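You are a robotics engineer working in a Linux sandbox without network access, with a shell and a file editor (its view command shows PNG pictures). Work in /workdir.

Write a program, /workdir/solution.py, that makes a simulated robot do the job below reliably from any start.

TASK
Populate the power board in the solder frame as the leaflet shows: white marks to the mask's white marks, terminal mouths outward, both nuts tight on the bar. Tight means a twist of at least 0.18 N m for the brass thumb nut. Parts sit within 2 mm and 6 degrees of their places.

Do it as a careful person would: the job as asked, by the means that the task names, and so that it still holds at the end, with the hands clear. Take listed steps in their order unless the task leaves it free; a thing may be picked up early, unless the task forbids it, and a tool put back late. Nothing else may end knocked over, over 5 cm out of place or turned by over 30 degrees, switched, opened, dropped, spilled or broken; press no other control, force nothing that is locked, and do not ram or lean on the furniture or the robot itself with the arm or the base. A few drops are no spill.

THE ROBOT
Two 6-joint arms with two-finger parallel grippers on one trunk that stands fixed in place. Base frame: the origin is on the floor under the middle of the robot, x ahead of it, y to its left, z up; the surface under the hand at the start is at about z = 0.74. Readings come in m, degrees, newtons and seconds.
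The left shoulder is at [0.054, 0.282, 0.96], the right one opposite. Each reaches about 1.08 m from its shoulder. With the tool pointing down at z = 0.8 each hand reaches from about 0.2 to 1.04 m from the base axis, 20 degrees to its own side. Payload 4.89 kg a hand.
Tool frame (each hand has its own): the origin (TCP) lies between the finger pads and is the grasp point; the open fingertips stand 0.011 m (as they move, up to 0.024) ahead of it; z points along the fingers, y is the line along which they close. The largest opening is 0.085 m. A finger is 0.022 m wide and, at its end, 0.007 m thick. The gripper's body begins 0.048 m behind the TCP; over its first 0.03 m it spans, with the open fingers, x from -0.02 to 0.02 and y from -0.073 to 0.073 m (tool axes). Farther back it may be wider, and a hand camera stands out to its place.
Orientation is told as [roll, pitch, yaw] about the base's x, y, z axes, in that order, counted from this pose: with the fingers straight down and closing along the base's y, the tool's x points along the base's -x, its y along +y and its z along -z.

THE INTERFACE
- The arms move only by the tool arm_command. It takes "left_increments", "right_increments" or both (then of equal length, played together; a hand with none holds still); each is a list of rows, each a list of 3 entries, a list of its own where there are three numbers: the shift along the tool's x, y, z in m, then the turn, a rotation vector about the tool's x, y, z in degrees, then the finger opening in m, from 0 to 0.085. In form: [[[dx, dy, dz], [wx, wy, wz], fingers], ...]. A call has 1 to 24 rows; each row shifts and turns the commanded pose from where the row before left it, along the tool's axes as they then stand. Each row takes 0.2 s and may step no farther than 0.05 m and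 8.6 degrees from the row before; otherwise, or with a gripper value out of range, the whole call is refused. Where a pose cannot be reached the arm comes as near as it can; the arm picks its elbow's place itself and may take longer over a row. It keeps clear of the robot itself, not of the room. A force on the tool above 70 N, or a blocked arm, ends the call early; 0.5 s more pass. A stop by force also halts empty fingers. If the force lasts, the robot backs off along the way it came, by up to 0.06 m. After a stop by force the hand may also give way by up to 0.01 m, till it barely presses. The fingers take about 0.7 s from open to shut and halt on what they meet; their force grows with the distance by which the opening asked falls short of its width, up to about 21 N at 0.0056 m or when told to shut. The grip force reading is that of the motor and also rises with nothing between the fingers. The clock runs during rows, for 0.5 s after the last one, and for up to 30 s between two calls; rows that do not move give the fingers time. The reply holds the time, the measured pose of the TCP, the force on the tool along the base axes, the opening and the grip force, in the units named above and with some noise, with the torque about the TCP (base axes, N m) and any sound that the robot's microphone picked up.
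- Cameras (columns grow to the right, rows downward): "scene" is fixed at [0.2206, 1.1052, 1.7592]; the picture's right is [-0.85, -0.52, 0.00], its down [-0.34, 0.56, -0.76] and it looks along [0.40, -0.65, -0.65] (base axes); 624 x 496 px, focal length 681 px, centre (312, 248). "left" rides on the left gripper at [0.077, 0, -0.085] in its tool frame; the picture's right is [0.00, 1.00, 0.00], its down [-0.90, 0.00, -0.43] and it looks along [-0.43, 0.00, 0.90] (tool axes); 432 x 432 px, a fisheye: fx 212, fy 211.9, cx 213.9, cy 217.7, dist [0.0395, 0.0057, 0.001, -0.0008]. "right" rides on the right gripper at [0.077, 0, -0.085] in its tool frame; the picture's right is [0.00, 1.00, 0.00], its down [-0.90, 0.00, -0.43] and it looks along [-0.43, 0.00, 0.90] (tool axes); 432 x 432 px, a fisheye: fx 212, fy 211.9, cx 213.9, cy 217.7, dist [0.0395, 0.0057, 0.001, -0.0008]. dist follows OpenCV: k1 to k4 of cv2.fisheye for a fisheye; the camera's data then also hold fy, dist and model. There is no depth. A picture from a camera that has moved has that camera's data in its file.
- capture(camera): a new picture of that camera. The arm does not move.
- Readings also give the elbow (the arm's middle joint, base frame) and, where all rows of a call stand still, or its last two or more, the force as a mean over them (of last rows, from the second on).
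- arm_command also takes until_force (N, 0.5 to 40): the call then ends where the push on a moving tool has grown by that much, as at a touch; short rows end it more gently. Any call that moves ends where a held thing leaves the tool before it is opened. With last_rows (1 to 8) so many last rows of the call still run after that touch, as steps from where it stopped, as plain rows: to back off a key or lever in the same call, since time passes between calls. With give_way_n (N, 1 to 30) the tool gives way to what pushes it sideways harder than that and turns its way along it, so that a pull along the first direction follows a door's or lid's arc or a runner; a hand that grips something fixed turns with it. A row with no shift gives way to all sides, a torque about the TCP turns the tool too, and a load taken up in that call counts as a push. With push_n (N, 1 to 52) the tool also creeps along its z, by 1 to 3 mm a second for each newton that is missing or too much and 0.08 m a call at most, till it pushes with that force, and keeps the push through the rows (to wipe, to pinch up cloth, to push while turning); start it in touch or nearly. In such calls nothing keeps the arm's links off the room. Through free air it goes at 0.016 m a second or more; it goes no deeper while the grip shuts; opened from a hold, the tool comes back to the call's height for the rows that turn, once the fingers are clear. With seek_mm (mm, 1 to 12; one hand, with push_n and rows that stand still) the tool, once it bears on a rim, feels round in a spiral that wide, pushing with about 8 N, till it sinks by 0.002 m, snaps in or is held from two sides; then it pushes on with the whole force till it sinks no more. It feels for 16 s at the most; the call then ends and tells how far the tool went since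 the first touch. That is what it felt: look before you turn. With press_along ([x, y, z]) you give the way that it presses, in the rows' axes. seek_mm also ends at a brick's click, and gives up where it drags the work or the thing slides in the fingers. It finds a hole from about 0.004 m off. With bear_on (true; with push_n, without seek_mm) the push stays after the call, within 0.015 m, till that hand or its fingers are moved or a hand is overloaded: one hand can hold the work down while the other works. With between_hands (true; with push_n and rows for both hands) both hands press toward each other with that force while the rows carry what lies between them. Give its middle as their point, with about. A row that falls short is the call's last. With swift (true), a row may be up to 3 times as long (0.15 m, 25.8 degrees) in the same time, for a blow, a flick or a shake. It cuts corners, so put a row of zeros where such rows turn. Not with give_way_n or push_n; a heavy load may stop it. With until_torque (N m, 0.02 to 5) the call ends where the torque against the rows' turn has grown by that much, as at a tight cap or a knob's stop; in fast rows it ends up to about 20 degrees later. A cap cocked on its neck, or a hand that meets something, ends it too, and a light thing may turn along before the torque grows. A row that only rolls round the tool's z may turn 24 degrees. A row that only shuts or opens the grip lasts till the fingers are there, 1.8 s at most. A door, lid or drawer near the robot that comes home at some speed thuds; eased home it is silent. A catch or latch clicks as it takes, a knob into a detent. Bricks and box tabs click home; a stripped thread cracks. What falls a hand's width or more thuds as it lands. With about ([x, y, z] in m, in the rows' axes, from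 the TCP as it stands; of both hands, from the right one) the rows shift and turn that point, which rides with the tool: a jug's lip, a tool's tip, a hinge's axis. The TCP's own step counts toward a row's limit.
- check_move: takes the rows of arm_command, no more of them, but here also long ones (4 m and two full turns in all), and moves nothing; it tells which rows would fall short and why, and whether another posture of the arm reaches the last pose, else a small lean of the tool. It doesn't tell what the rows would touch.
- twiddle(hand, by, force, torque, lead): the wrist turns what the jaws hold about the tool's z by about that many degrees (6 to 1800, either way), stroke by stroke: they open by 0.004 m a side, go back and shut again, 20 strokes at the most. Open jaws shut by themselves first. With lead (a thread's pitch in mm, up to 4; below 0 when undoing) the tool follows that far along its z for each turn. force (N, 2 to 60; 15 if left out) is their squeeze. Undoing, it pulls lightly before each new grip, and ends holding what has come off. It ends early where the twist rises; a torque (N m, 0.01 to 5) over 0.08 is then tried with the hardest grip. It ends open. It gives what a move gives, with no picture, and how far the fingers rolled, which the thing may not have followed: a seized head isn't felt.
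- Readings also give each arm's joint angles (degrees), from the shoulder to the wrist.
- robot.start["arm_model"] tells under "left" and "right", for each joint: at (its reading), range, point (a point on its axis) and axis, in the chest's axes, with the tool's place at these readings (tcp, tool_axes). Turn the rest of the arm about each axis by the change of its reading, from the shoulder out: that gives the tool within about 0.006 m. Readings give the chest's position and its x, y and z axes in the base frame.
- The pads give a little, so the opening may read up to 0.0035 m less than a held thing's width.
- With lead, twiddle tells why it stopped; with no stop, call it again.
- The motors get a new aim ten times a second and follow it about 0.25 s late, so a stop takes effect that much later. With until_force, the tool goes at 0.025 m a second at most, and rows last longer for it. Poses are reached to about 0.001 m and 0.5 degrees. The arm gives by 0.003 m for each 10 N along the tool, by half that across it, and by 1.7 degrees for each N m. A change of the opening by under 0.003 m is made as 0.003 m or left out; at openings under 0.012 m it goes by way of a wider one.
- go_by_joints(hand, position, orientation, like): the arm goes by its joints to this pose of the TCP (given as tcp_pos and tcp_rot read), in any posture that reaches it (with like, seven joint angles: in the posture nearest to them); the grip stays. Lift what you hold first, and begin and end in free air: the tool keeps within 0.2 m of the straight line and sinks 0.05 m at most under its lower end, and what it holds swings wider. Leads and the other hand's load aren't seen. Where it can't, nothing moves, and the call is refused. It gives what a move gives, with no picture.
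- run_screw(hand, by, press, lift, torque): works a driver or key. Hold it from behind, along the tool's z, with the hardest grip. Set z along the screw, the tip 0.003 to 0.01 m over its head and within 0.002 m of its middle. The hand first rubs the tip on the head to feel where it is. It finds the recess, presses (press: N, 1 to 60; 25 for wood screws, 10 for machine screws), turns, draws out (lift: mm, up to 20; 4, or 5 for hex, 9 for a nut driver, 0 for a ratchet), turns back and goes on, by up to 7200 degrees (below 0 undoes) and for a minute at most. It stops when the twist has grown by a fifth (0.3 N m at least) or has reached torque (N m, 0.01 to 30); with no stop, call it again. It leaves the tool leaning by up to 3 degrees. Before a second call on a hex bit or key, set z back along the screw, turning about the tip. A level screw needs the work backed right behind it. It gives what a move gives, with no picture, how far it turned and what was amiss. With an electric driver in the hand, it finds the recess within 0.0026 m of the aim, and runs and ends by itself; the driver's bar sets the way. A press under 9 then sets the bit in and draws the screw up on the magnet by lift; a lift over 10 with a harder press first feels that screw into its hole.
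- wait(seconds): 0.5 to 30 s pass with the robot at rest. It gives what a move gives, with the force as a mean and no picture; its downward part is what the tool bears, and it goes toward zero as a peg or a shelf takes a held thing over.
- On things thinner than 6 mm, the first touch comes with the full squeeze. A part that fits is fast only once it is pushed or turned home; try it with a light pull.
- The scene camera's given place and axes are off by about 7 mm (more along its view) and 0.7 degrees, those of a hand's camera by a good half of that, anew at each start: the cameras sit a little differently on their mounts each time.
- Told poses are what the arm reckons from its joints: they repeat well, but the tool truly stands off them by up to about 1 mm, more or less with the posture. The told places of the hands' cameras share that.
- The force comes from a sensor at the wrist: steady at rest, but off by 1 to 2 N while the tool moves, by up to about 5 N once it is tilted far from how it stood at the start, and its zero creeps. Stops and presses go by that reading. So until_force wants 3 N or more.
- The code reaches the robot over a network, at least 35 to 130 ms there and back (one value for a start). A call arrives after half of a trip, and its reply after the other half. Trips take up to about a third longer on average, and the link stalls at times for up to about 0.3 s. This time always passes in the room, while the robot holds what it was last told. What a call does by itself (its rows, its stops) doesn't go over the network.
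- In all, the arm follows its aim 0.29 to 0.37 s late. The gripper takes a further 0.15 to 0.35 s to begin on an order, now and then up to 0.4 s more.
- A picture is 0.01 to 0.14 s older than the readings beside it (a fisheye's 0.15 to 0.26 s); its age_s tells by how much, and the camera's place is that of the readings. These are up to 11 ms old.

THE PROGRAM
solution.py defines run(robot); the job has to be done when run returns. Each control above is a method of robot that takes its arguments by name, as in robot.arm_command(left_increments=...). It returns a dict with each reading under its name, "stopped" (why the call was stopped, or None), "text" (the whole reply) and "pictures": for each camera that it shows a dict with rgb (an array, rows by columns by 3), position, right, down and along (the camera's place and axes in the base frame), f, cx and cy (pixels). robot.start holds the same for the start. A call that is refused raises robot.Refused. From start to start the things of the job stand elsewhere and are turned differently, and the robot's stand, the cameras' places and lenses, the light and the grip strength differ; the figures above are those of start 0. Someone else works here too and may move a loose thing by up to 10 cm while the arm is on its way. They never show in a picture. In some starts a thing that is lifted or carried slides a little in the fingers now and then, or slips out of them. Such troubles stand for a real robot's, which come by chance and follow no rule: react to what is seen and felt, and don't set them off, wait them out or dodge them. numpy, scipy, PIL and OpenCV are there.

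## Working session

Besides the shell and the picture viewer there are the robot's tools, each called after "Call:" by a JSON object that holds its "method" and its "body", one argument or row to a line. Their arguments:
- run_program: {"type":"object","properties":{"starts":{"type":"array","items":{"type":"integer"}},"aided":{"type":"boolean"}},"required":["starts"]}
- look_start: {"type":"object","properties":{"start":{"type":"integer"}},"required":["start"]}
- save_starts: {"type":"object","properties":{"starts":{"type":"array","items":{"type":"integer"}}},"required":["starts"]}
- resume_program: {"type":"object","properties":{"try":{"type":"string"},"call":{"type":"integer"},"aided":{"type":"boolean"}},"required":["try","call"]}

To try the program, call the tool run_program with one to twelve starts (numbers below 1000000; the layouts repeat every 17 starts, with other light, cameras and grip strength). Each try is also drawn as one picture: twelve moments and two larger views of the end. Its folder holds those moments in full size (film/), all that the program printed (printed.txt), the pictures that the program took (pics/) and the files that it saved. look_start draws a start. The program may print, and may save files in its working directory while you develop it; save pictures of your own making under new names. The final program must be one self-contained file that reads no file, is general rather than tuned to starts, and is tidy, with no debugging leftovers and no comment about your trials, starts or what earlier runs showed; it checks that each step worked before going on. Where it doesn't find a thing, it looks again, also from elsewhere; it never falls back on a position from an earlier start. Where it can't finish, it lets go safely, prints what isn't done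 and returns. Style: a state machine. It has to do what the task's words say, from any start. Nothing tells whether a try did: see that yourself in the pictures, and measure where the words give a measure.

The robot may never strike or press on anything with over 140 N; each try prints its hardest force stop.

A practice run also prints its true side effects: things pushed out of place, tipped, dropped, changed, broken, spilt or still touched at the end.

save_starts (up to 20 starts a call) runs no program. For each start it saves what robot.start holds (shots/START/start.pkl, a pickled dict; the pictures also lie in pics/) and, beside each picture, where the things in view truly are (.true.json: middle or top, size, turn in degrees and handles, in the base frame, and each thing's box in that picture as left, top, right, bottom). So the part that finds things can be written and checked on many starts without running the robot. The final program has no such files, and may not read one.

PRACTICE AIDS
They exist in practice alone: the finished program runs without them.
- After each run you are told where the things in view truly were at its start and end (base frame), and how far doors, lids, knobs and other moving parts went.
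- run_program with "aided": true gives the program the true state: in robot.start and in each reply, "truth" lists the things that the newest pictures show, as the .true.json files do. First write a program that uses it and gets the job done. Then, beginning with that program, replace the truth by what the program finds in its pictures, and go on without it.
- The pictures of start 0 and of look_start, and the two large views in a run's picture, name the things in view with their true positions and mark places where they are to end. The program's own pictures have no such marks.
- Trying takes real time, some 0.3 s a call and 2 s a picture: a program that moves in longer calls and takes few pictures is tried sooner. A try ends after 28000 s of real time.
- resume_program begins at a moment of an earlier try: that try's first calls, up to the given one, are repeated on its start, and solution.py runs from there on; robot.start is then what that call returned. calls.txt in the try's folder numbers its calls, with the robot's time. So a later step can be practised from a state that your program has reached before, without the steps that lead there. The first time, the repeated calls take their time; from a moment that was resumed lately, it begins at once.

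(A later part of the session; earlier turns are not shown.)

```bash
cd /workdir && cat src/i_job.py
```

```text
# ---------------------------------------------------------------- the job, as a state machine

SNUG, TIGHT = 0.12, 0.26
HOME = 2.3 * MM
MOST_TRIES, MOST_SURVEYS = 14, 8


class Step:
    """One thing to put in: the leaflet's step that it belongs to, its kind and its pose in the frame."""

    def __init__(self, stage, kind, at, height, yaw=0):
        self.stage, self.kind = stage, kind
        self.seat = flat(at[0] * MM, at[1] * MM, height, yaw)
        self.tries = 0

    def goals(self, frame):
        return [frame.T @ self.seat @ turn(Z, yaw) for yaw in self.kind.alike]


def leaflet_steps():
    steps = [Step(2, BOARD, (0, 0), LEDGE * MM), Step(3, MASK, (0, 0), PLATE_TOP * MM)]
    steps += [Step(stage, kind, at, BOARD_TOP * MM - kind.bottom, yaw) for stage, kind, at, yaw in WINDOWS]
    steps += [Step(8, BAR, (0, POSTS[0][1]), (SHOULDER + BAR_TOP) / 2 * MM)]
    return steps + [Step(9, NUT, at, BAR_TOP * MM + THREAD - NUT.bottom) for at in POSTS]


def overlap(thing, T, kind, margin):
    """Does a thing, seen from above, reach into the outline of another kind at pose T?"""
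    other = Thing(kind, T)
    return any(a.distance(point) < margin for a, b in ((thing, other), (other, thing))
               for point in [b.at, *put(b.T, b.kind.corners[::max(len(b.kind.corners) // 24, 1)])])


class Job:
    """Each state is a method that does one thing, checks it and names the next state."""

    def __init__(self, robot):
        self.world = World()
        self.arms = {side: Arm(robot, side, self.world) for side in SIDES}
        for side, arm in self.arms.items():
            arm.partner = self.arms[other_side(side)]
        self.todo = leaflet_steps()
        self.state, self.surveys, self.setbacks, self.refusals = "calibrate", 0, 0, 0
        self.thing = self.arm = self.grip = self.goal = self.spot = self.station = self.passing = self.release = None
        self.aside, self.passes, self.presses, self.stroke, self.turns = False, 0, 0, None, 0

    def run(self):
        while self.state != "done":
            try:
                self.state = getattr(self, self.state)()
            except (Setback, self.arms["left"].robot.Refused) as trouble:
                print(f"Setback in state {self.state}: {trouble}")
                self.setbacks += 1
                self.state = ("done" if self.setbacks > 45 else "finish" if self.setbacks > 40
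                              else "find_dropped" if isinstance(trouble, Dropped) else "recover")

    @property
    def step(self):
        return self.todo[0]

    def goals(self):
        """The poses that the thing at hand is on its way to."""
        return [self.spot] if self.spot is not None else self.step.goals(self.world.frame)

    def use(self, arm):
        arm.partner.park()
        self.arm = arm
        return arm

    def pictures(self, target, distance, count, sides=SIDES, facing=0 * Z):
        """Views of a point from several sides, by the arm that is better placed for it."""
        offers = [(*choose_gazes(self.world, side, target, distance, count, facing), self.arms[side]) for side in sides]
        tools, _, arm = max(offers, key=lambda offer: offer[1] + 0.5 * (offer[2] is self.arm))
        if not tools:
            raise Setback("the place cannot be seen from near")
        arm.partner.park()
        arm.opening, views = WIDEST, []
        for T in tools[::-1] if posture(arm.side, arm.T)["roll"] > 0 else tools:
            arm.travel(T, LOW)
            views.append(arm.look())
        self.arm = self.arm if self.arm and self.arm.held else arm
        return views

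    def overview(self, shifted=0.0):
        views = []
        for arm, columns in zip(self.arms.values(), ((0.4, 0.62, 0.18), (-0.26, -0.48, -0.04))):
            self.use(arm).opening = WIDEST
            for x, tilt, row in ((0.73, 0, columns), (1.0, 12, sorted(columns, key=abs))):
                for y in row:
                    arm.travel(within_reach(arm.side, gaze(np.array([x, y + shifted, TABLE]), 0, tilt, 0.27), 0.01))
                    views.append(arm.look())
        return views

    # ---- finding out where things are

    def calibrate(self):
        """Find the frame, and on it how each camera truly sits on its hand."""
        self.surveys += 1
        views = self.overview(0.03 * (self.surveys - 1))
        self.world.map_table(views)
        T, score = match_flat(FRAME, chart(views, PLATE_TOP * MM, FRAME.colour))
        for arm in list(self.arms.values())[::-1]:
            far = views_of(T[:3, 3], [view for view in views if view.arm is arm])
            close = self.pictures(T[:3, 3] + 0.15 * (arm.rest[1, 3] - T[1, 3]) * Y, 0.17, 6, [arm.side])
            share, T, mount = fit_mount(T, close + far)
            if score < 0.25 or share < 0.58:
                return "calibrate" if self.surveys < 3 else "finish"
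            arm.mount, arm.blur = mount, 2
            views += close
            for view in views:
                view.mount(view.arm.mount)
        self.world.things = [Thing(FRAME, orient(FRAME, T, close)[0], FINE)]
        self.world.map_table(views)
        self.take_stock(views)
        return "choose"

    def take_stock(self, views):
        world = self.world
        world.things = [thing for thing in world.things if thing.kind is FRAME or thing.seat is not None]
        for kind in (FOAM, BAR, MASK, BOARD):
            if not world.all(kind):
                world.find_large(kind, views, HEIGHTS if self.step.kind is kind and self.step.tries else (0.0,))
        world.find_parts(views, world.frame.at, 2.0)
        if self.step.kind in PARTS and all(thing.kind is not self.step.kind for thing in world.loose_parts()):
            world.suspect(self.step.kind, views, world.frame.at, 2.0)
        self.station = choose_station(world)

    def survey(self):
        """Look over the whole table again, from other places."""
        self.surveys += 1
        if self.surveys > MOST_SURVEYS:
            return "finish"
        views = self.overview(0.05 * (self.surveys % 3 - 1))
        views += self.pictures(self.world.frame.at, 0.17, 3)
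        self.find_frame_in(views)
        self.take_stock(views)
        return "choose"

    def find_frame_in(self, views):
        world = self.world
        if world.fit_frame(views_of(world.frame.at, views), True):
            return True
        masked = any(mask.seat is not None for mask in world.all(MASK))
        kind = MASK if masked else FRAME
        T, score = match_flat(kind, chart(views, (MASK_TOP if masked else PLATE_TOP) * MM, kind.colour))
        was = world.frame.T
        world.move_frame(min(level(T, 0.0) @ FRAME.turns, key=lambda turned: angle_between(turned, was)))
        if score > 0.15 and world.fit_frame(views_of(world.frame.at, views), True):
            return True
        world.move_frame(was)
        return False

    def find_frame(self):
        """The frame is not where it was: look for it with a free hand."""
        busy = [arm for arm in self.arms.values() if arm.held]
        sides = [busy[0].partner.side] if busy else SIDES
        self.step.tries += 1
        if self.find_frame_in(self.pictures(self.world.frame.at, 0.2, 3, sides)) and self.step.tries < MOST_TRIES:
            return "carry" if busy else "choose"
        return "set_down" if busy else "survey"

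    def choose(self):
        """Choose the thing for the leaflet's next step."""
        self.aside, self.spot = False, None
        if not self.todo or self.step.tries >= MOST_TRIES:
            return "finish"
        self.step.tries += 1
        kind, loose = self.step.kind, [thing for thing in self.world.things if thing.seat is None]
        needed = sum(step.kind is kind for step in self.todo)
        fitting = sorted((thing for thing in loose if thing.kind is kind), key=lambda thing: -thing.merit)[:needed]
        unsure = [thing for thing in loose if thing.kind in PARTS and thing.doubt > FINE
                  and thing.kind.shades[0] == kind.shades[0]]
        if not fitting + unsure:
            return "survey"
        if self.step.tries % 4 == 0:
            fitting = fitting[::-1]
        self.thing = (fitting + sorted(unsure, key=lambda thing: thing.merit))[0]
        return "look"

    def look(self):
        """Close-ups of the thing and of what lies around it."""
        world, thing = self.world, self.thing
        if thing.kind in LARGE:
            views = self.pictures(thing.at, 0.18, 3)
            if world.fit_loose(thing, views, self.step.tries > 1) < 0.5:
                world.find_large(thing.kind, views, HEIGHTS)
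                return "choose"
            thing.T, thing.doubt = orient(thing.kind, thing.T, views, 0.2)[0], FINE
            world.renew(views, thing.at, thing.kind.radius + 0.02)
            return "plan"
        views = self.pictures(thing.at, 0.145, 4)
        if (world.in_window(thing) or thing.at[2] > TABLE + BAR_TOP * MM) and world.fit_sunk(thing, views, True):
            return "plan"
        world.things.remove(thing)
        world.renew(views, thing.at, 0.06)
        there = [other for other in world.loose_parts() if other.distance(thing.at) < 0.012 and other.doubt == FINE]
        found = [other for other in there if other.kind is thing.kind and world.fit_part(other, views)]
        if not there and thing.merit > 0.9 and world.frame.distance(thing.at) < 0 and world.fit_part(thing, views):
            thing.merit, thing.doubt, found = 0.9, FINE, [thing]
            world.things.append(thing)
        if not found:
            return "choose"
        thing = self.thing = min(found, key=lambda other: other.distance(thing.at))
        for end in (1, -1):
            if thing.sureness < 0.45:
                views += self.pictures(thing.at, 0.13, 2, facing=end * thing.T[:3, 2 - (abs(thing.T[2, 2]) > 0.9)])
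                world.fit_part(thing, views[-5:])
                thing.T, thing.sureness = orient(thing.kind, thing.T, world.unhidden(views, thing.at, thing))
        if thing.sureness < 0.45 and world.tray_of(thing):
            standing = max(thing.T @ thing.kind.turns, key=lambda T: T[2, 2] + 0.1 * T[:3, 0] @ thing.T[:3, 0])
            thing.T = orient(thing.kind, standing, world.unhidden(views, thing.at, thing), 0.3)[0]
        return "plan" if self.aside or thing.kind is self.step.kind else "choose"

    # ---- moving a thing

    def plan(self):
        """Choose a hand and a grip; first clear away what is in the way, or move the thing to a better place."""
        world, thing = self.world, self.thing
        self.spot, self.passes, self.presses = None, 0, 0
        goals = [] if self.aside else self.goals()
        others = [other for other in world.loose_parts() if other is not thing]
        for nut in world.all(NUT) if goals and thing.kind is NUT else ():
            if apart(nut.T, goals[0]) < THREAD + 3 * MM:
                self.thing = nut
                return "take_nut"
        blockers = [other for other in others if goals and overlap(other, goals[0], thing.kind, 0.004)
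                    or thing.kind in LARGE and overlap(other, thing.T, thing.kind, -0.002)
                    and put(inv(thing.T), other.at)[2] > 0]
        station = self.station if thing.kind in PARTS or thing.T[2, 2] < 0.7 else None
        plan = None
        if not blockers or self.step.tries > 7:
            plan = goals and plan_carry(world, thing, grips_for(thing), goals, station)
            if not plan or plan[0] < 0.3:
                least = plan[0] + 0.2 if plan else NO_WAY
                self.spot, plan = plan_shift(world, thing, grips_for(thing), goals, station, least) or (None, plan)
            if not plan and thing.kind in PARTS:
                shifts = (plan_shift(world, thing, grips) for grips in last_resorts(thing))
                self.spot, plan = next(filter(None, shifts), (None, None))
        if not plan:
            near = sorted((other for other in others if thing.distance(other.at) < 0.045),
                          key=lambda other: thing.distance(other.at))
            if self.aside or not blockers + near or not blockers and self.step.tries % 3 == 0:
                return "choose" if thing.kind in (BOARD, MASK) or world.in_window(thing) else "shove"
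            self.thing, self.aside = (blockers + near)[self.step.tries // 3 % len(blockers or near)], True
            return "look"
        self.use(self.arms[plan[1]])
        self.grip = plan[2]
        return "pick"

    def shove(self):
        """With shut fingers, push the thing out to where the fingers can go round it."""
        plan = plan_shove(self.world, self.thing)
        if plan is None:
            return "choose"
        side, tool, step = plan
        arm = self.use(self.arms[side])
        arm.opening = 0.0
        arm.travel(within_reach(side, tool @ shift(0, 0, -0.035)))
        if arm.feel(tool) < 3 * MM:
            arm.feel(shift(step) @ tool, 6.0)
            self.thing.T, self.thing.doubt = shift(0.8 * (arm.T - tool)[:3, 3]) @ self.thing.T, ROUGH
        arm.aim = arm.T
        arm.rise()
        return "look_again"

    def pick(self):
        """Come over the thing, make sure that it is still there, take it and lift it."""
        arm, thing, width = self.arm, self.thing, self.grip.widths[0]
        relief, goal = Relief(self.world, thing.at, thing), thing.T @ self.grip.tools
        plays = np.array([0.012, 0.009, 0.007, PICK_PLAY]) + 2 * self.grip.rake
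        play = next((play for play in plays if relief.room(goal, gripper_points(width, play))[0] > MM), plays[-1])
        arm.opening = float(min(width + play, WIDEST))
        arm.travel(within_reach(arm.side, goal[0] @ shift(0, 0, -0.04)))
        if not self.world.in_window(thing) and not self.world.confirm(thing, arm.look()):
            return "look_again"
        goal = thing.T @ self.grip.tools[0]
        arm.follow([within_reach(arm.side, goal @ shift(0, 0, -0.028))])
        if arm.feel(goal) > 3 * MM or not arm.shut(thing, width):
            arm.fingers(width + play)
            arm.back_off(0.035)
            return "look_again"
        return "draw_out" if self.world.tray_of(thing) else "lift"

    def draw_out(self):
        """Draw a part's leads out of the foam with a steady pull, while the other hand holds the tray down."""
        arm, holder = self.arm, self.arm.partner
        pin = plan_pin(self.world, holder.side, self.thing, arm.T, arm.width)
        if pin is None:
            return "lift"
        (tool, lever), idle, pulls = pin, arm.force[2], [0.0]
        holder.opening = 0.0
        holder.travel(holder.lifted(tool @ shift(0, 0, -0.08)), still=0)
        holder.follow([tool @ shift(0, 0, -0.025)])
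        holder.feel(tool @ shift(0, 0, 0.004))
        try:
            holder.send([], still=5, push_n=min(17 / lever, 48), press_along=(-holder.T[2, :3]).tolist(), bear_on=True)
            while len(pulls) < 40 and (len(pulls) < 4 or max(pulls[-3:]) > 4.5):
                step = np.clip((11 + 0.2 * len(pulls) - pulls[-1]) * 0.3, -1, 2.5) * MM
< truncated lines 301-331 >
...                     rate_place(arm.partner.side, goals, grips, relief)[0], self.station)
            if pair and pair[0] > value[0] + 0.8:
                self.passing = (grips[[pair[2]]], pair[3])
                return "hand_over"
        if value[0] < NO_WAY / 2:
            return "set_down"
        self.goal = inv(self.world.frame.T) @ goals[which[0]]
        return "put_in" if self.spot is None else "put_aside"

    def inspect(self):
        """Hold the thing before the other hand's camera to see how it sits in the fingers."""
        arm, other = self.arm, self.arm.partner
        views = [arm.look()]
        middle = arm.grip[:3, 3]
        for side, roll in ((1, 90), (-1, 90), (1, -90), (-1, -90)) if self.thing.kind in PARTS else ():
            lens = shift(middle) @ axes(Z * side, unit(Y * side - 0.2 * Z)) @ turn(Z, roll) @ shift(0, 0.017, -0.15)
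            lens[:3, :3] = Rotation.from_matrix(lens[:3, :3]).as_matrix()
            tools = [shift(-middle), shift(-middle) @ lens @ inv(pose(LENS_AXES, LENS))]
            T = meeting(self.thing.kind, *(tools if arm.side == "left" else tools[::-1]), self.station)
            if T is not None and grippers_clear((inv(tools[0]) @ tools[1])[None], arm.width, 0.076)[0]:
                arm.travel(T @ tools[0])
                views, other.opening = [arm.look()], WIDEST
                other.travel(T @ tools[1] @ shift(0, 0, -0.08), still=0)
                other.follow([T @ tools[1]], still=2)
                views.append(other.look())
                other.back_off(0.08)
                break
        share, _ = arm.fit_grip(views, wide=True, marks=self.spot is None)
        other.park()
        return "carry" if share > 0.5 else "set_down"

    def hand_over(self):
        """Pass the thing to the other hand, which takes it as it has to go in."""
        giver, taker, thing = self.arm, self.arm.partner, self.thing
        (grip, T), self.passes = self.passing, self.passes + 1
        planned, width = giver.grip, grip.widths[0]
        giver.travel(T @ inv(planned))
        views = [giver.look()]
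        taker.opening = float(width + 8 * MM)
        taker.travel(T @ grip.tools[0] @ shift(0, 0, -0.1), still=0)
        taker.follow([T @ grip.tools[0] @ shift(0, 0, -0.04)], still=2)
        share, offset = giver.fit_grip(views + [taker.look()])
        goal = shift(offset) @ thing.T @ grip.tools[0]
        clear = grippers_clear((inv(giver.T) @ thing.T @ grip.tools[0] @ shift(0, 0, -1.5 * MM))[None], giver.width, width)
        if share < 0.5 or not clear[0] and outline_gap(thing.kind, planned, giver.grip) > 1.5 * MM \
                or angle_between(planned, giver.grip) > 20:
            taker.back_off(0.07)
            taker.park()
            return "inspect" if share < 0.5 else "carry"
        taker.follow([goal @ shift(0, 0, -0.025)])
        short = taker.feel(goal, 3.5)
        thing.T = shift(offset) @ thing.T
        if short > 3 * MM or not taker.shut(thing, width):
            taker.fingers(width + 8 * MM)
            taker.back_off(0.1)
            taker.park()
            return "inspect"
        giver.let_go(8 * MM)
        self.arm = taker
        giver.back_off(0.04)
        share, _ = taker.fit_grip([taker.look(), giver.look()])
        giver.back_off(0.06)
        giver.park()
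        return "carry" if share > 0.5 else "inspect"

    def put_in(self):
        """Look at the frame and the grip once more from above the place, then lower the thing and feel it home."""
        world, arm, thing = self.world, self.arm, self.thing
        was, grip = world.frame.T @ self.goal @ inv(arm.grip), arm.grip
        arm.travel(arm.lifted(was))
        view = arm.look()
        if arm.fit_grip([view])[0] < 0.5 or outline_gap(thing.kind, grip, arm.grip) > 2.5 * MM:
            self.presses += 1
            return "inspect" if self.presses < 5 else "set_down"
        if thing.kind not in (BOARD, MASK) and not world.fit_frame([view]):
            return "find_frame"
        goal = world.frame.T @ self.goal @ inv(arm.grip)
        if apart(goal, was) > 4 * MM or angle_between(goal, was) > 15:
            return "carry"
        arm.follow([arm.lifted(goal, SAFE - 0.006)])
        if self.seat(goal):
            self.release = (arm, inv(world.frame.T) @ arm.T)
            arm.let_go()
            arm.rise()
            if thing.kind is NUT:
                thing.T = world.frame.T @ self.goal
            return "take_nut" if thing.kind is NUT else "check"
        arm.rise()
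        self.presses += 1
        return "set_down" if self.presses > 3 else "find_frame" if thing.kind in LARGE else "inspect"

    def seat(self, goal):
        """Lower the held thing until it bears, and feel for the way in if it bears too high."""
        arm = self.arm

        def height():
            return arm.T[2, 3] - goal[2, 3]

        down, highest = (-arm.T[2, :3]).tolist(), 0.032 if self.thing.kind in LARGE else 0.016
        arm.feel(raised(goal, -1.5 * MM))
        if height() > 0.016:
            arm.follow([raised(goal, height() + 3 * MM)], still=3)
            arm.feel(raised(goal, -1.5 * MM))
        if HOME < height() < 0.016:
            arm.feel(raised(goal, -1.5 * MM), 8.0)
        if HOME < height() < 6 * MM and self.thing.kind.borders:
            axis, start = shift(self.thing.at), arm.aim
            for yaw in (6, 12, -6, -12, 18, -18):
                arm.follow([raised(axis @ turn(Z, yaw) @ inv(axis) @ start, 0.5 * MM)])
                arm.feel(raised(arm.aim, goal[2, 3] - arm.aim[2, 3] - 1.5 * MM))
                if height() < HOME:
                    break
        while HOME < height() < highest:
            highest = height() - 3 * MM
            arm.send([], still=3, push_n=8, seek_mm=3, press_along=down)
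        return -6 * MM < height() < HOME

    def check(self):
        """See that the thing sits in its place, right way round."""
        world, thing, kind = self.world, self.thing, self.thing.kind
        marked = (world.frame.T @ self.goal)[:3, :3] @ (-X if kind.borders else -Y if kind is TERMINAL else 0 * Z)
        for close in (True,) if marked.any() else (False, True):
            views = self.pictures(thing.at + 0.004 * Z, 0.135, 3, facing=marked) if close else [self.arm.look()]
            off = world.misplacement(thing, self.goal, views)
            limit = 20 if kind is NUT else 2.8 if kind.borders and self.presses < 3 else 4.5
            if off and off[0] < (2.6 if kind in LARGE else 1.8) * MM and off[1] < limit \
                    and (close or thing.sureness > 0.3):
                thing.seat, thing.doubt = self.goal, SEATED
                world.move_frame(world.frame.T)
                self.todo.pop(0)
                return "choose"
        self.presses += 1
        if off and kind.borders and off[0] < 1.8 * MM and off[1] < 30 and self.presses < 6:
            return "straighten"
        return "look_again"

    def straighten(self):
        """Take a round part again where it was let go, and turn it in its window until mark meets mark."""
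        world, thing = self.world, self.thing
        arm, tool = self.use(self.release[0]), world.frame.T @ self.release[1]
        arm.opening = float(arm.width + 4 * MM)
        arm.travel(arm.lifted(raised(tool, 0.03)))
        arm.feel(tool)
        if arm.shut(thing, arm.width):
            axis, yaw = shift(thing.at), yaw_of(world.frame.T @ self.goal @ inv(thing.T))
            arm.follow([axis @ turn(Z, yaw * k / 4) @ inv(axis) @ arm.aim for k in (1, 2, 3, 4)], still=2)
        arm.let_go()
        arm.rise()
        return "check"

    def put_aside(self):
        """Put the thing down on a free spot."""
        arm = self.use(self.arm)
        arm.travel(arm.lifted(self.spot @ inv(arm.grip)))
        arm.fit_grip([arm.look()], marks=False)
        goal = self.spot @ inv(arm.grip)
        arm.follow([arm.lifted(goal, SAFE - 0.006)])
        if all(arm.feel(raised(goal, -2 * MM), force) > (10 + 8 * self.refusals) * MM for force in (3.0, 5.0)):
            self.refusals += 1
            arm.rise()
            self.world.things.append(Thing(self.thing.kind, self.spot))
            raise Setback("the spot is not free")
        self.thing.doubt, self.refusals = ROUGH, 0
        arm.let_go(7 * MM)
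        arm.back_off(0.03)
        return "choose" if self.aside else "look_again"

    def set_down(self):
        """With no way to go on with this grip, find a spot and a way to lie at which the thing can be left."""
        arm, thing, kind = self.arm, self.thing, self.thing.kind
        held, best = Grips([inv(arm.grip)], [arm.width], [1.0]), []
        lies = [rest @ half for rest in kind.rests for half in (HALF_TURNS if kind in PARTS else kind.turns)]
        for lie in [rest @ turn(Z, yaw) for rest in lies for yaw in range(0, 180, 15 if kind.round else 180)]:
            tool = lie @ inv(arm.grip)
            sunk = put(lie, kind.corners)[:, 2].min() - put(tool, np.vstack(gripper_pieces(arm.width)))[:, 2].min()
            best.append((-tool[2, 2] - 60 * max(sunk + MM, 0), lie))
        lie = max(best, key=lambda item: item[0])[1]
        poses, values = resting_spots(self.world, kind, shift(self.station) @ lie, [thing])
        values = values + best_reach(arm.side, poses, held, np.zeros(1))
        spots = poses[np.argsort(-values)[:60]]
        if not len(spots) or values.max() < NO_WAY / 2:
            raise Setback("there is no free spot")
        room = [Relief(self.world, T[:3, 3], thing).room(raised(T, 0.004)[None] @ held.tools,
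                                                       gripper_points(arm.width, 0.007))[0] for T in spots[::6]]
        self.spot = spots[::6][np.argmax(np.minimum(room, 0.004))]
        return "put_aside"

    # ---- the nuts

    def take_nut(self):
        """Bring the fingers round the nut on its stud, with the hand that can turn it farthest at a stroke."""
        world, nut = self.world, self.thing
        stroke, arm = max(((plan_stroke(world, side, nut), arm) for side, arm in self.arms.items()),
                          key=lambda offer: len(offer[0]) + 4 * (offer[1] is self.arm))
        if len(stroke) < 7:
            return "finish"
        self.use(arm).opening = NUT_OPENING
        arm.travel(within_reach(arm.side, raised(stroke[0], 0.03)))
        was = nut.at.copy()
        if not world.confirm(nut, arm.look()):
            return "look_again"
        self.stroke, self.turns = shift((nut.at - was) * [1, 1, 0]) @ stroke, 0
        self.goal = raised(self.step.seat, -THREAD)
        arm.follow([raised(self.stroke[0], 0.015)])
        if arm.feel(self.stroke[0]) > 3 * MM:
            raise Setback("the fingers do not go round the nut")
        return "run_down"

    def shut_on_nut(self):
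        self.arm.fingers(0.0)
        if not 0.021 < self.arm.gap < 0.028:
            self.arm.fingers(NUT_OPENING)
            raise Setback("the nut is not between the fingers")

    def sinkings(self):
        """How far the nut goes down its thread up to each pose of a stroke."""
        return np.minimum(np.arange(len(self.stroke)) / 36 * PITCH, max(self.thing.at[2] - TABLE - self.goal[2, 3], 0))

    def turn_back(self):
        """With open fingers, go back to the beginning of the stroke, as much lower as the nut has sunk."""
        k = int(np.argmin([angle_between(T, self.arm.T) for T in self.stroke]))
        sunk = self.sinkings()[k]
        self.thing.T, self.stroke = raised(self.thing.T, -sunk), raised(self.stroke, -sunk)
        self.turns += k / 36
        self.arm.spin(self.stroke[k::-1])

    def run_down(self):
        """Turn the nut on by one stroke, or until the twist rises."""
        if self.turns > 12:
            self.arm.rise()
            return "look_again"
        self.shut_on_nut()
        way = [raised(T, -sink - min(sink, 0.4 * MM)) for T, sink in zip(self.stroke, self.sinkings())]
        snug = self.arm.spin(way, until_torque=SNUG)
        self.arm.fingers(NUT_OPENING)
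        self.turn_back()
        return "tighten" if snug or self.turns > THREAD / PITCH + 0.3 else "run_down"

    def tighten(self):
        """Turn on over two corners of the nut in small steps, and read the twist at rest after each."""
        arm, axis = self.arm, shift(self.thing.at)
        readings = [arm.torque_about(self.thing.at)]
        self.shut_on_nut()
        for angle in np.linspace(0, 60, 10)[1:]:
            arm.follow([axis @ turn(Z, -angle) @ inv(axis) @ self.stroke[0]], still=1)
            readings.append(arm.torque_about(self.thing.at))
        arm.fingers(NUT_OPENING)
        readings.append(arm.torque_about(self.thing.at))
        twists = np.sort(readings - np.linspace(readings[0], readings[-1], len(readings)))
        if twists[-1] >= (TIGHT if self.turns < 9 else TIGHT - 0.06) and twists[-2] > SNUG:
            arm.rise()
            return "check"
        self.turn_back()
        return "run_down"

    # ---- when something goes wrong, and the end

    def find_dropped(self):
        """Look below the hand for what has slipped out of it."""
        world, arm, thing = self.world, self.arm, self.thing
        for each in self.arms.values():
            each.held = None
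        self.part_hands()
        arm.rise()
        world.things.remove(thing)
        below = np.r_[thing.at[:2], TABLE]
        views = self.pictures(below, 0.22, 3)
        known = list(world.things)
        if thing.kind in LARGE:
            world.find_large(thing.kind, views, HEIGHTS)
            return "choose"
        world.find_parts(views, below, 0.25)
        if all(other in known or other.kind is not thing.kind for other in world.things):
            world.suspect(thing.kind, views, below, 0.25)
        found = [other for other in world.things if other not in known and other.kind is thing.kind]
        self.thing, self.aside = (found + [thing])[0], False
        return "look_again" if found else "survey"

    def part_hands(self):
        left, right = self.arms.values()
        if apart(left.T, right.T) < 0.2:
            for arm in (left, right):
                if not arm.held:
                    arm.fingers(min(arm.gap + 0.008, WIDEST))
                    arm.back_off(0.08)

    def recover(self):
        """After a move that ended early: get clear, and take up the step again."""
        self.step.tries += 1
        self.part_hands()
        self.arm.rise()
        if self.arm.held:
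            return "carry" if self.step.tries < MOST_TRIES else "set_down"
        return "choose" if self.world.things else "calibrate"

    def finish(self):
        if self.arm and self.arm.held and self.setbacks <= 40:
            self.todo[0].tries, self.aside = MOST_TRIES, True
            return "set_down"
        for arm in self.arms.values():
            arm.park()
        for step in self.todo:
            print(f"Not done: step {step.stage}, the {step.kind.name}.")
        return "done"


def run(robot):
    Job(robot).run()
```

```bash
cd /workdir && sed -n 296,336p src/i_job.py && cat src/f_world.py
```

```text
        holder.feel(tool @ shift(0, 0, 0.004))
        try:
            holder.send([], still=5, push_n=min(17 / lever, 48), press_along=(-holder.T[2, :3]).tolist(), bear_on=True)
            while len(pulls) < 40 and (len(pulls) < 4 or max(pulls[-3:]) > 4.5):
                step = np.clip((11 + 0.2 * len(pulls) - pulls[-1]) * 0.3, -1, 2.5) * MM
                arm.send([raised(arm.aim, step)], still=14 if pulls[-1] > 4.5 else 3)
                pulls.append(idle - arm.force[2])
        finally:
            holder.back_off(0.08)
            holder.aim = holder.T
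            holder.park()
        if max(pulls[-3:]) > 4.5:
            arm.let_go()
        arm.rise()
        return "inspect" if arm.held else "look_again"

    def lift(self):
        self.arm.rise()
        share, _ = self.arm.fit_grip([self.arm.look()], marks=self.spot is None)
        return "carry" if share > 0.55 else "inspect"

    def look_again(self):
        self.step.tries += 1
        return "look" if self.step.tries < MOST_TRIES else "finish"

    def carry(self):
        """Decide from how the thing sits in the fingers: put it down with this grip, or pass it to the other hand."""
        arm, goals = self.use(self.arm), self.goals()
        held, relief = Grips([inv(arm.grip)], [arm.width], [1.0]), Relief(self.world, goals[0][:3, 3], self.thing)
        value, which = rate_place(arm.side, goals, held, relief, -0.3 * MM if self.spot is None else -3 * MM, 0.0)
        self.passing = None
        awkward = self.spot is None and self.passes < 3 and value[0] < (-0.9 if self.passes else -0.4)
        if awkward and self.thing.kind not in (BOARD, MASK):
            grips = grips_of(self.thing.kind, False)
            pair = best_handover(self.thing.kind, arm.side, held, np.zeros(1), grips,
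                                 rate_place(arm.partner.side, goals, grips, relief)[0], self.station)
            if pair and pair[0] > value[0] + 0.8:
                self.passing = (grips[[pair[2]]], pair[3])
                return "hand_over"
        if value[0] < NO_WAY / 2:
            return "set_down"


# ---------------------------------------------------------------- what is known of the table

ROUGH, FINE, SEATED = 4 * MM, 0.8 * MM, 0.2 * MM
FARTHEST = 1.1
HEIGHTS = (0.0, 0.012, 0.024, 0.036, 0.048)
LARGE = {FRAME: 1, BOARD: 1, MASK: 1, BAR: 1, FOAM: 2}


class Thing:
    """One thing on the table; doubt is how far off its pose may be, seat its pose in the frame once it is put in."""

    def __init__(self, kind, T, doubt=ROUGH):
        self.kind, self.T, self.doubt = kind, T, doubt
        self.seat, self.merit, self.sureness = None, 1.0, 0.0

    @property
    def at(self):
        return self.T[:3, 3]

    def bodies(self):
        return [put(self.T, solid) for solid in self.kind.solids]

    def distance(self, point):
        """How far its outline, seen from above, is from a point (below 0 inside)."""
        rim = put(self.T, self.kind.corners)[:, :2].astype(np.float32)
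        return -cv2.pointPolygonTest(rim[hull_order(rim)], tuple(np.float64(point[:2])), True)

    def covers(self, point):
        """Is the point under this plate?"""
        return self.distance(point) < 0 and put(inv(self.T), point)[2] < 0


def level(T, height):
    return flat(T[0, 3], T[1, 3], TABLE + height, yaw_of(T))


def views_of(point, views, count=4):
    """The nearest views that show this point."""
    shown = [view for view in views if view.clear(view.project(np.array([point])))[0]
             and unit(point - view.eye) @ view.T[:3, 2] > 0.6]
    return sorted(shown, key=lambda view: np.linalg.norm(view.eye - point))[:count]


def fit_mount(T, views):
    """From one camera's views of the frame near T: the share of edges that agree, its pose, the camera's correction."""
    def fit(start):
        x, share = fit_outline(views, FRAME.edges, lambda x, k: start @ twist(x),
                               [0.005, 0.005, 0.0002, 0.001, 0.001, 0.03] + [0.004] * 3 + [0.01] * 3,
                               (12, 8, 5, 3, 2, 1.5), lambda x: twist(x[6:]))
        return share, level(start @ twist(x), 0.0), twist(x[6:])

    fits = [fit(start) for start in T @ FRAME.turns]
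    for way in range(0, 360, 60):
        if max(share for share, _, _ in fits) < 0.72:
            fits += [fit(shift(0.008 * around(float(way))) @ start) for start in T @ FRAME.turns]
    return max(fits, key=lambda item: item[0])


class World:
    def __init__(self):
        self.things = []
        self.table = np.ones(CHART_SHAPE, bool)
        self.leaflet = shift(9, 0, 0)

    def all(self, kind):
        return [thing for thing in self.things if thing.kind is kind]

    def loose_parts(self):
        return [thing for thing in self.things if thing.kind in PARTS and thing.seat is None]

    @property
    def frame(self):
        return self.all(FRAME)[0]

    def fit_frame(self, views, rough=False):
        """Refit the frame, by its mask once that is in, and carry along what sits in it; False if it is not there."""
        guide = next((mask for mask in self.all(MASK) if mask.seat is not None), self.frame)
        seat = np.eye(4) if guide.seat is None else guide.seat
        guide.T = level(guide.T, seat[2, 3])
        if self.fit_large(guide, views, rough) < 0.5:
            return False
        self.move_frame(guide.T @ inv(seat))
        return True

    def move_frame(self, T):
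        self.frame.T = T
        for thing in self.things:
            if thing.seat is not None:
                thing.T = T @ thing.seat

    def heights(self, things):
        """A chart of the height of these things' tops."""
        image = np.zeros(CHART_SHAPE, np.float32)
        for body in sorted((body for thing in things for body in thing.bodies()), key=lambda body: body[:, 2].max()):
            paint(image, np.eye(4), body, float(body[:, 2].max() - TABLE))
        return image

    def ground(self):
        """A chart of the height of the plates that a part may lie on."""
        image = self.heights([thing for thing in self.things if thing.kind in LARGE])
        return cv2.morphologyEx(np.minimum(image, MASK_TOP * MM), cv2.MORPH_OPEN, disc(0.006))

    def leaflet_room(self, points):
        """How far points are from the leaning leaflet."""
        p = put(inv(self.leaflet), points)
        return np.maximum.reduce([abs(p[..., 0]) - LEAFLET_WIDTH * MM / 2, p[..., 2] - LEAFLET_HEIGHT * MM,
                                  p[..., 2] * LEAFLET_RUN / LEAFLET_HEIGHT - p[..., 1]])

    def unhidden(self, views, point, skip=None):
        """The views, with all that may stand between the camera and a small thing at this point marked as blocked."""
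        walls = []
        for thing in self.things:
            if thing is not skip and thing.distance(point) < 0.07:
                for body in thing.bodies():
                    planes = ConvexHull(body).equations
                    walls.append((body, planes[np.argmax(planes @ [*point, 1])]))
        return [view.without([body for body, wall in walls if wall @ [*view.eye, 1] < 0]) for view in views]

    def uncovered(self, views, large):
        """The views, with all that stands higher than a large thing's plate marked as blocked."""
        plate = TABLE if large.kind is FRAME else large.bodies()[0][:, 2].max()
        bodies = [body for thing in self.things if thing is not large and large.distance(thing.at) < 0.05
                  for body in thing.bodies() if body[:, 2].max() > plate]
        return [view.without(bodies) for view in views]

    def map_table(self, views):
        """Find the foot of the leaflet, and the cells of the chart that are table top in front of it."""
        bare = cv2.morphologyEx((chart(views, 0.0, "table") > 0).astype(np.uint8), cv2.MORPH_OPEN, disc(0.002))
        _, labels, stats, _ = cv2.connectedComponentsWithStats(cv2.morphologyEx(bare, cv2.MORPH_CLOSE, disc(0.006)))
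        top = labels == 1 + np.argmax(stats[1:, cv2.CC_STAT_AREA])
        self.table = cv2.fillConvexPoly(np.zeros_like(bare), cv2.convexHull(cv2.findNonZero(bare * top)), 1)
        white = np.where(self.table, chart(views, 0.0, "white"), -1).astype(np.float32)
        T, score = match_shape(white, [slab(LEAFLET_WIDTH, 24, 0, 1, (0, 12)) * MM],
                               [slab(LEAFLET_WIDTH + 50, 36, 0, 1, (0, 6)) * MM], np.arange(-130, -49, 2))
        if score > 0.25:
            self.leaflet = T
        self.table = (self.table > 0) & (self.leaflet_room(chart_points(0.0)) > 0.002)

    def fit_large(self, thing, views, rough=False):
        """Fit a large thing that lies level; returns the share of its edges that agree."""
        views = self.uncovered(views, thing)
        play, reaches_px = (0.005, (8, 5, 3, 2, 1.5)) if rough else (0.002, (4, 3, 2, 1.5))
        T, share = refine(thing.kind, thing.T, views, (play, play, 0.0005), (0.003, 0.003, 0.03), reaches_px)
        if share >= 0.5:
            thing.T = T
        return share

    def fit_leaning(self, thing, views, play, lean, roll, reaches_px):
        """A pose of a large thing that is free to lean (the bar also to roll), and the share of its edges that agree."""
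        spread = [play] * 3 + [roll if thing.kind is BAR else lean, lean, lean]
        x, share = fit_outline(self.uncovered(views, thing), thing.kind.edges, lambda x, k: thing.T @ twist(x),
                               spread, reaches_px)
        return thing.T @ twist(x), share

    def fit_loose(self, thing, views, fallen=False):
        """Fit a large thing that may lie on something or on its side, a fallen bar also askew; returns the share of
        its edges that agree."""
        kind, starts, fits = thing.kind, [thing.T], []
        if fallen and kind is BAR:
            blue = [body for other in self.all(TRANSFORMER) for body in other.bodies()]
            starts += trace_bar([view.without(blue) for view in views], thing.at)
        for start, rest in product(starts, kind.rests):
            thing.T = start @ rest
            share = self.fit_large(thing, views, True)
            T, free_share = self.fit_leaning(thing, views, 0.006, 0.08, 0.3 if fallen else 0.003, (12, 8, 5, 3, 2, 1.5))
            T, share = (T, free_share) if free_share > max(share + 0.08, 0.5) else (thing.T, share)
            signs = sum(cue.judge(views, T @ kind.turns) for cue in kind.cues).max()
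            fits.append((share + 0.5 * signs + 0.1 * (start is starts[0]), share, T))
        _, share, thing.T = max(fits, key=itemgetter(0))
        return share

    def in_window(self, thing):
        """Does a part reach down into the mask?"""
        return thing.kind in PARTS and put(thing.T, np.vstack(thing.kind.solids))[:, 2].min() < TABLE + 16 * MM and any(
            mask.seat is not None and mask.distance(thing.at) < -0.008 for mask in self.all(MASK))

    def tray_of(self, thing):
        """The foam tray that a part's leads may stick in, or None."""
        tips = np.vstack([put(T, thing.kind.tips) for T in thing.T @ thing.kind.turns])
        tips = tips[tips[:, 2] > TABLE + 3 * MM]
        return next((tray for tray in self.all(FOAM) if tray.distance(thing.at) < 0
                     and inside(tray.bodies()[0], tips, 1.5 * MM).any()), None)

    def outline_views(self, views, thing):
        """The views, with all that may hide a part's outline marked as blocked."""
        views, sunk = self.unhidden(views, thing.at, thing), put(thing.T, np.vstack(thing.kind.solids))
        sunk[:, 2] = np.minimum(sunk[:, 2], TABLE + (MASK_TOP - 1) * MM)
        return [view.without([sunk], 0) for view in views] if self.in_window(thing) else views

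    def confirm(self, thing, view):
        """Is the thing still where it was seen? Its place is set right by this one view."""
        views = self.uncovered([view], thing) if thing.kind in LARGE else self.unhidden([view], thing.at, thing)
        T, share = refine(thing.kind, thing.T, views, (MM, MM, 0.3 * MM), (0.005, 0.005, 0.02))
        looks = 0.1 if thing.kind in LARGE else likeness(thing.kind, T, views)[0]
        if share + 0.2 * looks < 0.52 or looks < 0.05 or outline_gap(thing.kind, T, thing.T) > 3.5 * MM:
            return False
        thing.T = T
        return True

    def fit_sunk(self, thing, views, askew=False):
        """Fit a part that stands in a window or on a post, or may hang there askew; False if it is not there."""
        kind, outlines = thing.kind, self.outline_views(views, thing)
        T, share = refine(kind, thing.T, outlines, (0.3 * MM, 0.3 * MM, 2 * MM), 0.02, (6, 4, 3, 2, 1.5))
        leans = [(0, 0)] + [(12, way) for way in range(0, 360, 60)]
        for lift, (lean, way) in product((3, 7) if askew and share < 0.6 else (), leans):
            start = nudged(thing.T, np.r_[0, 0, lift * MM, np.radians(lean) * around(float(way))])
            other, more = refine(kind, start, outlines, 2 * MM, 0.1)
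            T, share = (other, more - 0.12) if more - 0.12 > share else (T, share)
        if share < (0.45 if len(views) == 1 else 0.37) or likeness(kind, T, outlines).mean() < 0:
            return False
        views, trust = self.unhidden(views, thing.at, thing), 0.3 * (kind is TERMINAL and not askew)
        thing.T, thing.sureness = (T, 9.0) if kind is NUT else orient(kind, T, views, trust)
        return True

    def misplacement(self, thing, seat, views):
        """How far (m) the views show the thing beside or above this pose in the frame, and by how many degrees
        turned; None if they don't show it there."""
        kind = thing.kind
        thing.T = self.frame.T @ seat
        self.fit_frame(views)
        goal = thing.T = self.frame.T @ seat
        if kind in LARGE:
            T, share = self.fit_leaning(thing, views, 1.5 * MM, 0.02, 0.003, (6, 4, 3, 2, 1.5))
            if share < 0.35:
                return None
            thing.T, thing.sureness = T, 9.0
        elif not self.fit_sunk(thing, views):
            return None
        off = put(thing.T, kind.solids[0]) - put(goal, kind.solids[0]) if kind in LARGE else [thing.at - goal[:3, 3]]
        return (max(np.linalg.norm(np.mean(off, 0)[:2]), np.max(off, 0)[2] - MM),
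                min(angle_between(thing.T @ turn(Z, yaw), goal) for yaw in kind.alike))

    def find_large(self, kind, views, heights=(0.0,)):
        """Look for the things of a large kind on the whole table, lying at about one of these heights."""
        self.things = [thing for thing in self.things if thing.kind is not kind]
        charts = [np.where(self.table, chart(views, height + kind.solids[0][:, 2].max() - kind.bottom, kind.colour), -1)
                  .astype(np.float32) for height in heights]
        fit = self.fit_loose if len(heights) > 1 else partial(self.fit_large, rough=True)
        for _ in range(LARGE[kind]):
            rivals = []
            for height, evidence in zip(heights, charts):
                T, score = match_flat(kind, evidence)
                near = views_of(T[:3, 3], views) or views
                for half in kind.turns if score >= 0.25 else ():
                    thing = Thing(kind, raised(T, height) @ half)
                    rivals.append((fit(thing, near) - 0.05 * (height > 0), thing, near))
            if rivals:
                _, thing, near = max(rivals, key=lambda rival: rival[0])
                thing.T = orient(kind, thing.T, near)[0]
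                self.things.append(thing)
                paint(charts[0], thing.T, kind.corners, -1.0)

    def fit_part(self, thing, views):
        """Refit a part where it was last seen; False if the pictures do not all show it there."""
        views = self.outline_views(views_of(thing.at, views, 5), thing)
        if not views:
            return True
        T, share = refine(thing.kind, thing.T, views, thing.doubt + MM, 60 * thing.doubt, (3, 2, 1.5))
        looks = likeness(thing.kind, T, views).min()
        if share + 0.2 * looks < 0.57 or looks < 0.15:
            return False
        thing.T = T
        return True

    def has_room(self, kind, T, ground):
        """Can a part be at this pose without sinking into the ground or into what is known to stand there?"""
        corners, at = np.vstack(kind.solids), T[:3, 3]
        near = [thing for thing in self.things if thing.distance(at) < 0.02 and (thing.kind in LARGE or thing.doubt < ROUGH)]
        return (put(T, corners)[:, 2].min() > TABLE + cv2.erode(ground, disc(0.006))[chart_cells(at)] - 0.012
                and not any(thing.kind in (BOARD, MASK) and thing.covers(at) for thing in near)
                and not any(inside(body, at[None], MM)[0] or inside(body, put(T, 0.5 * corners), -2 * MM).any()
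                            for thing in near for body in thing.bodies()[thing.kind is MASK:]))

    def identify(self, colour, point, views, doubt):
        """The part of this colour that best explains what shows near a point, or None."""
        views = views_of(point, views)
        if len(views) < 2:
            return None
        views_at = partial(self.unhidden, views)
        ground = self.ground()
        levels = [float(image[chart_cells(point)]) for image in (ground, cv2.dilate(ground, disc(0.016)))]
        fits = [(*locate_part(kind, views_at, point, *levels), kind) for kind in PARTS
                if kind.shades[0] == colour or kind in (PURPLE, TERMINAL, NUT) and colour == "black"]
        T, merit, kind = max(fits, key=lambda fit: fit[1])
        if merit < (1.0 if doubt == FINE else 0.92) or not self.has_room(kind, T, ground):
            return None
        thing = Thing(kind, T, doubt)
        thing.merit = merit
        thing.T, thing.sureness = orient(kind, T, views_at(thing.at))
        return thing

    def spots(self, views, colour, centre, radius, faintest=0.43):
        """The middles of the patches within the radius that have this colour and no known cause."""
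        ground = self.ground() + 0.008
        points = chart_points(ground)
        area = (np.linalg.norm(points[..., :2] - centre[:2], axis=2) < radius) & (points[..., 0] < FARTHEST)
        known = [body for thing in self.things if thing.distance(centre) < radius + 0.05
                 for body, shade in zip(thing.bodies(), thing.kind.shades)
                 if thing.kind in PARTS or set(shade.split()) & set(colour.split())]
        evidence = chart([view.without(known, 3) for view in views], ground, colour, 0.55 if radius > 0.5 else 0.3)
        area &= cv2.erode(self.table.astype(np.uint8), disc(0.01)) > 0
        patches = cv2.morphologyEx(((evidence > 0) & area).astype(np.float32), cv2.MORPH_CLOSE, disc(0.002))
        smooth = cv2.GaussianBlur(patches, (0, 0), 2.8)
        peaks = (smooth > faintest) & (smooth >= cv2.dilate(smooth, disc(0.014)))
        return points[peaks][np.argsort(-smooth[peaks])]

    def find_parts(self, views, centre, radius, close=0.0):
        """Add the parts that show within the radius and are not known yet; the views are close-ups up to close."""
        for colour in dict.fromkeys(kind.colour for kind in (FILM, PURPLE, TRANSFORMER, NUT, CHOKE, BIG, TERMINAL)):
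            tried = []
            for point in self.spots(views, colour, centre, radius):
                if (all(thing.distance(point) > 0.004 for thing in self.things if thing.kind in PARTS)
                        and all(np.linalg.norm(point - other) > 0.012 for other in tried)):
                    tried.append(point)
                    doubt = FINE if np.linalg.norm((point - centre)[:2]) < close else ROUGH
                    thing = self.identify(colour.split()[0], point, views, doubt)
                    self.things += [thing] if thing else []

    def suspect(self, kind, views, centre, radius):
        """Take the plainest patches of a kind's colour that nothing explains for such parts, until a closer look."""
        for point in self.spots(views, kind.colour, centre, radius, 0.3)[:3]:
            if all(thing.distance(point) > 0.004 for thing in self.things if thing.kind in PARTS):
                self.things.append(Thing(kind, shift(point)))
                self.things[-1].merit = 0.5

    def renew(self, views, centre, close):
        """Bring the loose things near a point up to date from close-ups of it."""
        for tray in self.all(FOAM):
            if tray.distance(centre) < 0.04:
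                tray.doubt = FINE if self.fit_large(tray, views, True) >= 0.5 else ROUGH
        for thing in self.loose_parts():
            if np.linalg.norm((thing.at - centre)[:2]) < close and not (thing.doubt == FINE and self.fit_part(thing, views)):
                self.things.remove(thing)
        self.find_parts(views, centre, close + 0.07, close + 0.01)


class Relief:
    """For each height near a place: how far each spot is from the things that stand that high."""

    STEP, HALF, FAR = 0.5 * MM, 320, 12 * MM

    def __init__(self, world, centre, skip=None):
        self.world, self.corner = world, centre[:2] - self.HALF * self.STEP
        blocks = sorted(((body[:, 2].max() + thing.doubt + MM, body, thing.doubt) for thing in world.things
                         if thing is not skip and thing.distance(centre) < 0.17 for body in thing.bodies()),
                        key=lambda item: -item[0])
        layers = [np.full((2 * self.HALF,) * 2, self.FAR, np.float16)]
        for _, body, doubt in blocks:
            cells = ((body[:, :2] - self.corner) / self.STEP)[:, ::-1]
            free = np.ones(layers[0].shape, np.uint8)
            cv2.fillPoly(free, [np.round(cells[hull_order(cells)] * 8).astype(np.int32)], 0, shift=3)
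            room = cv2.distanceTransform(free, cv2.DIST_L2, 5) * self.STEP - doubt
            layers.append(np.minimum(layers[-1], np.minimum(room, self.FAR).astype(np.float16)))
        self.layers = np.array(layers + [-layers[0]])
        self.depths = -np.array([top for top, _, _ in blocks] + [TABLE + 0.8 * MM])

    def room(self, tools, points):
        """For a stack of tool poses, the least room beside these points of the tool."""
        p = points.astype(np.float32) @ tools[:, :3, :3].transpose(0, 2, 1).astype(np.float32)
        p += tools[:, None, :3, 3]
        cells = np.clip((p[..., :2] - self.corner) / self.STEP + 0.5, 0, 2 * self.HALF - 1).astype(np.int32)
        room = self.layers[np.searchsorted(self.depths, -p[..., 2]), cells[..., 0], cells[..., 1]].min(1)
        return np.minimum(room, self.world.leaflet_room(p[:, ::3]).min(1) - 0.008)
```

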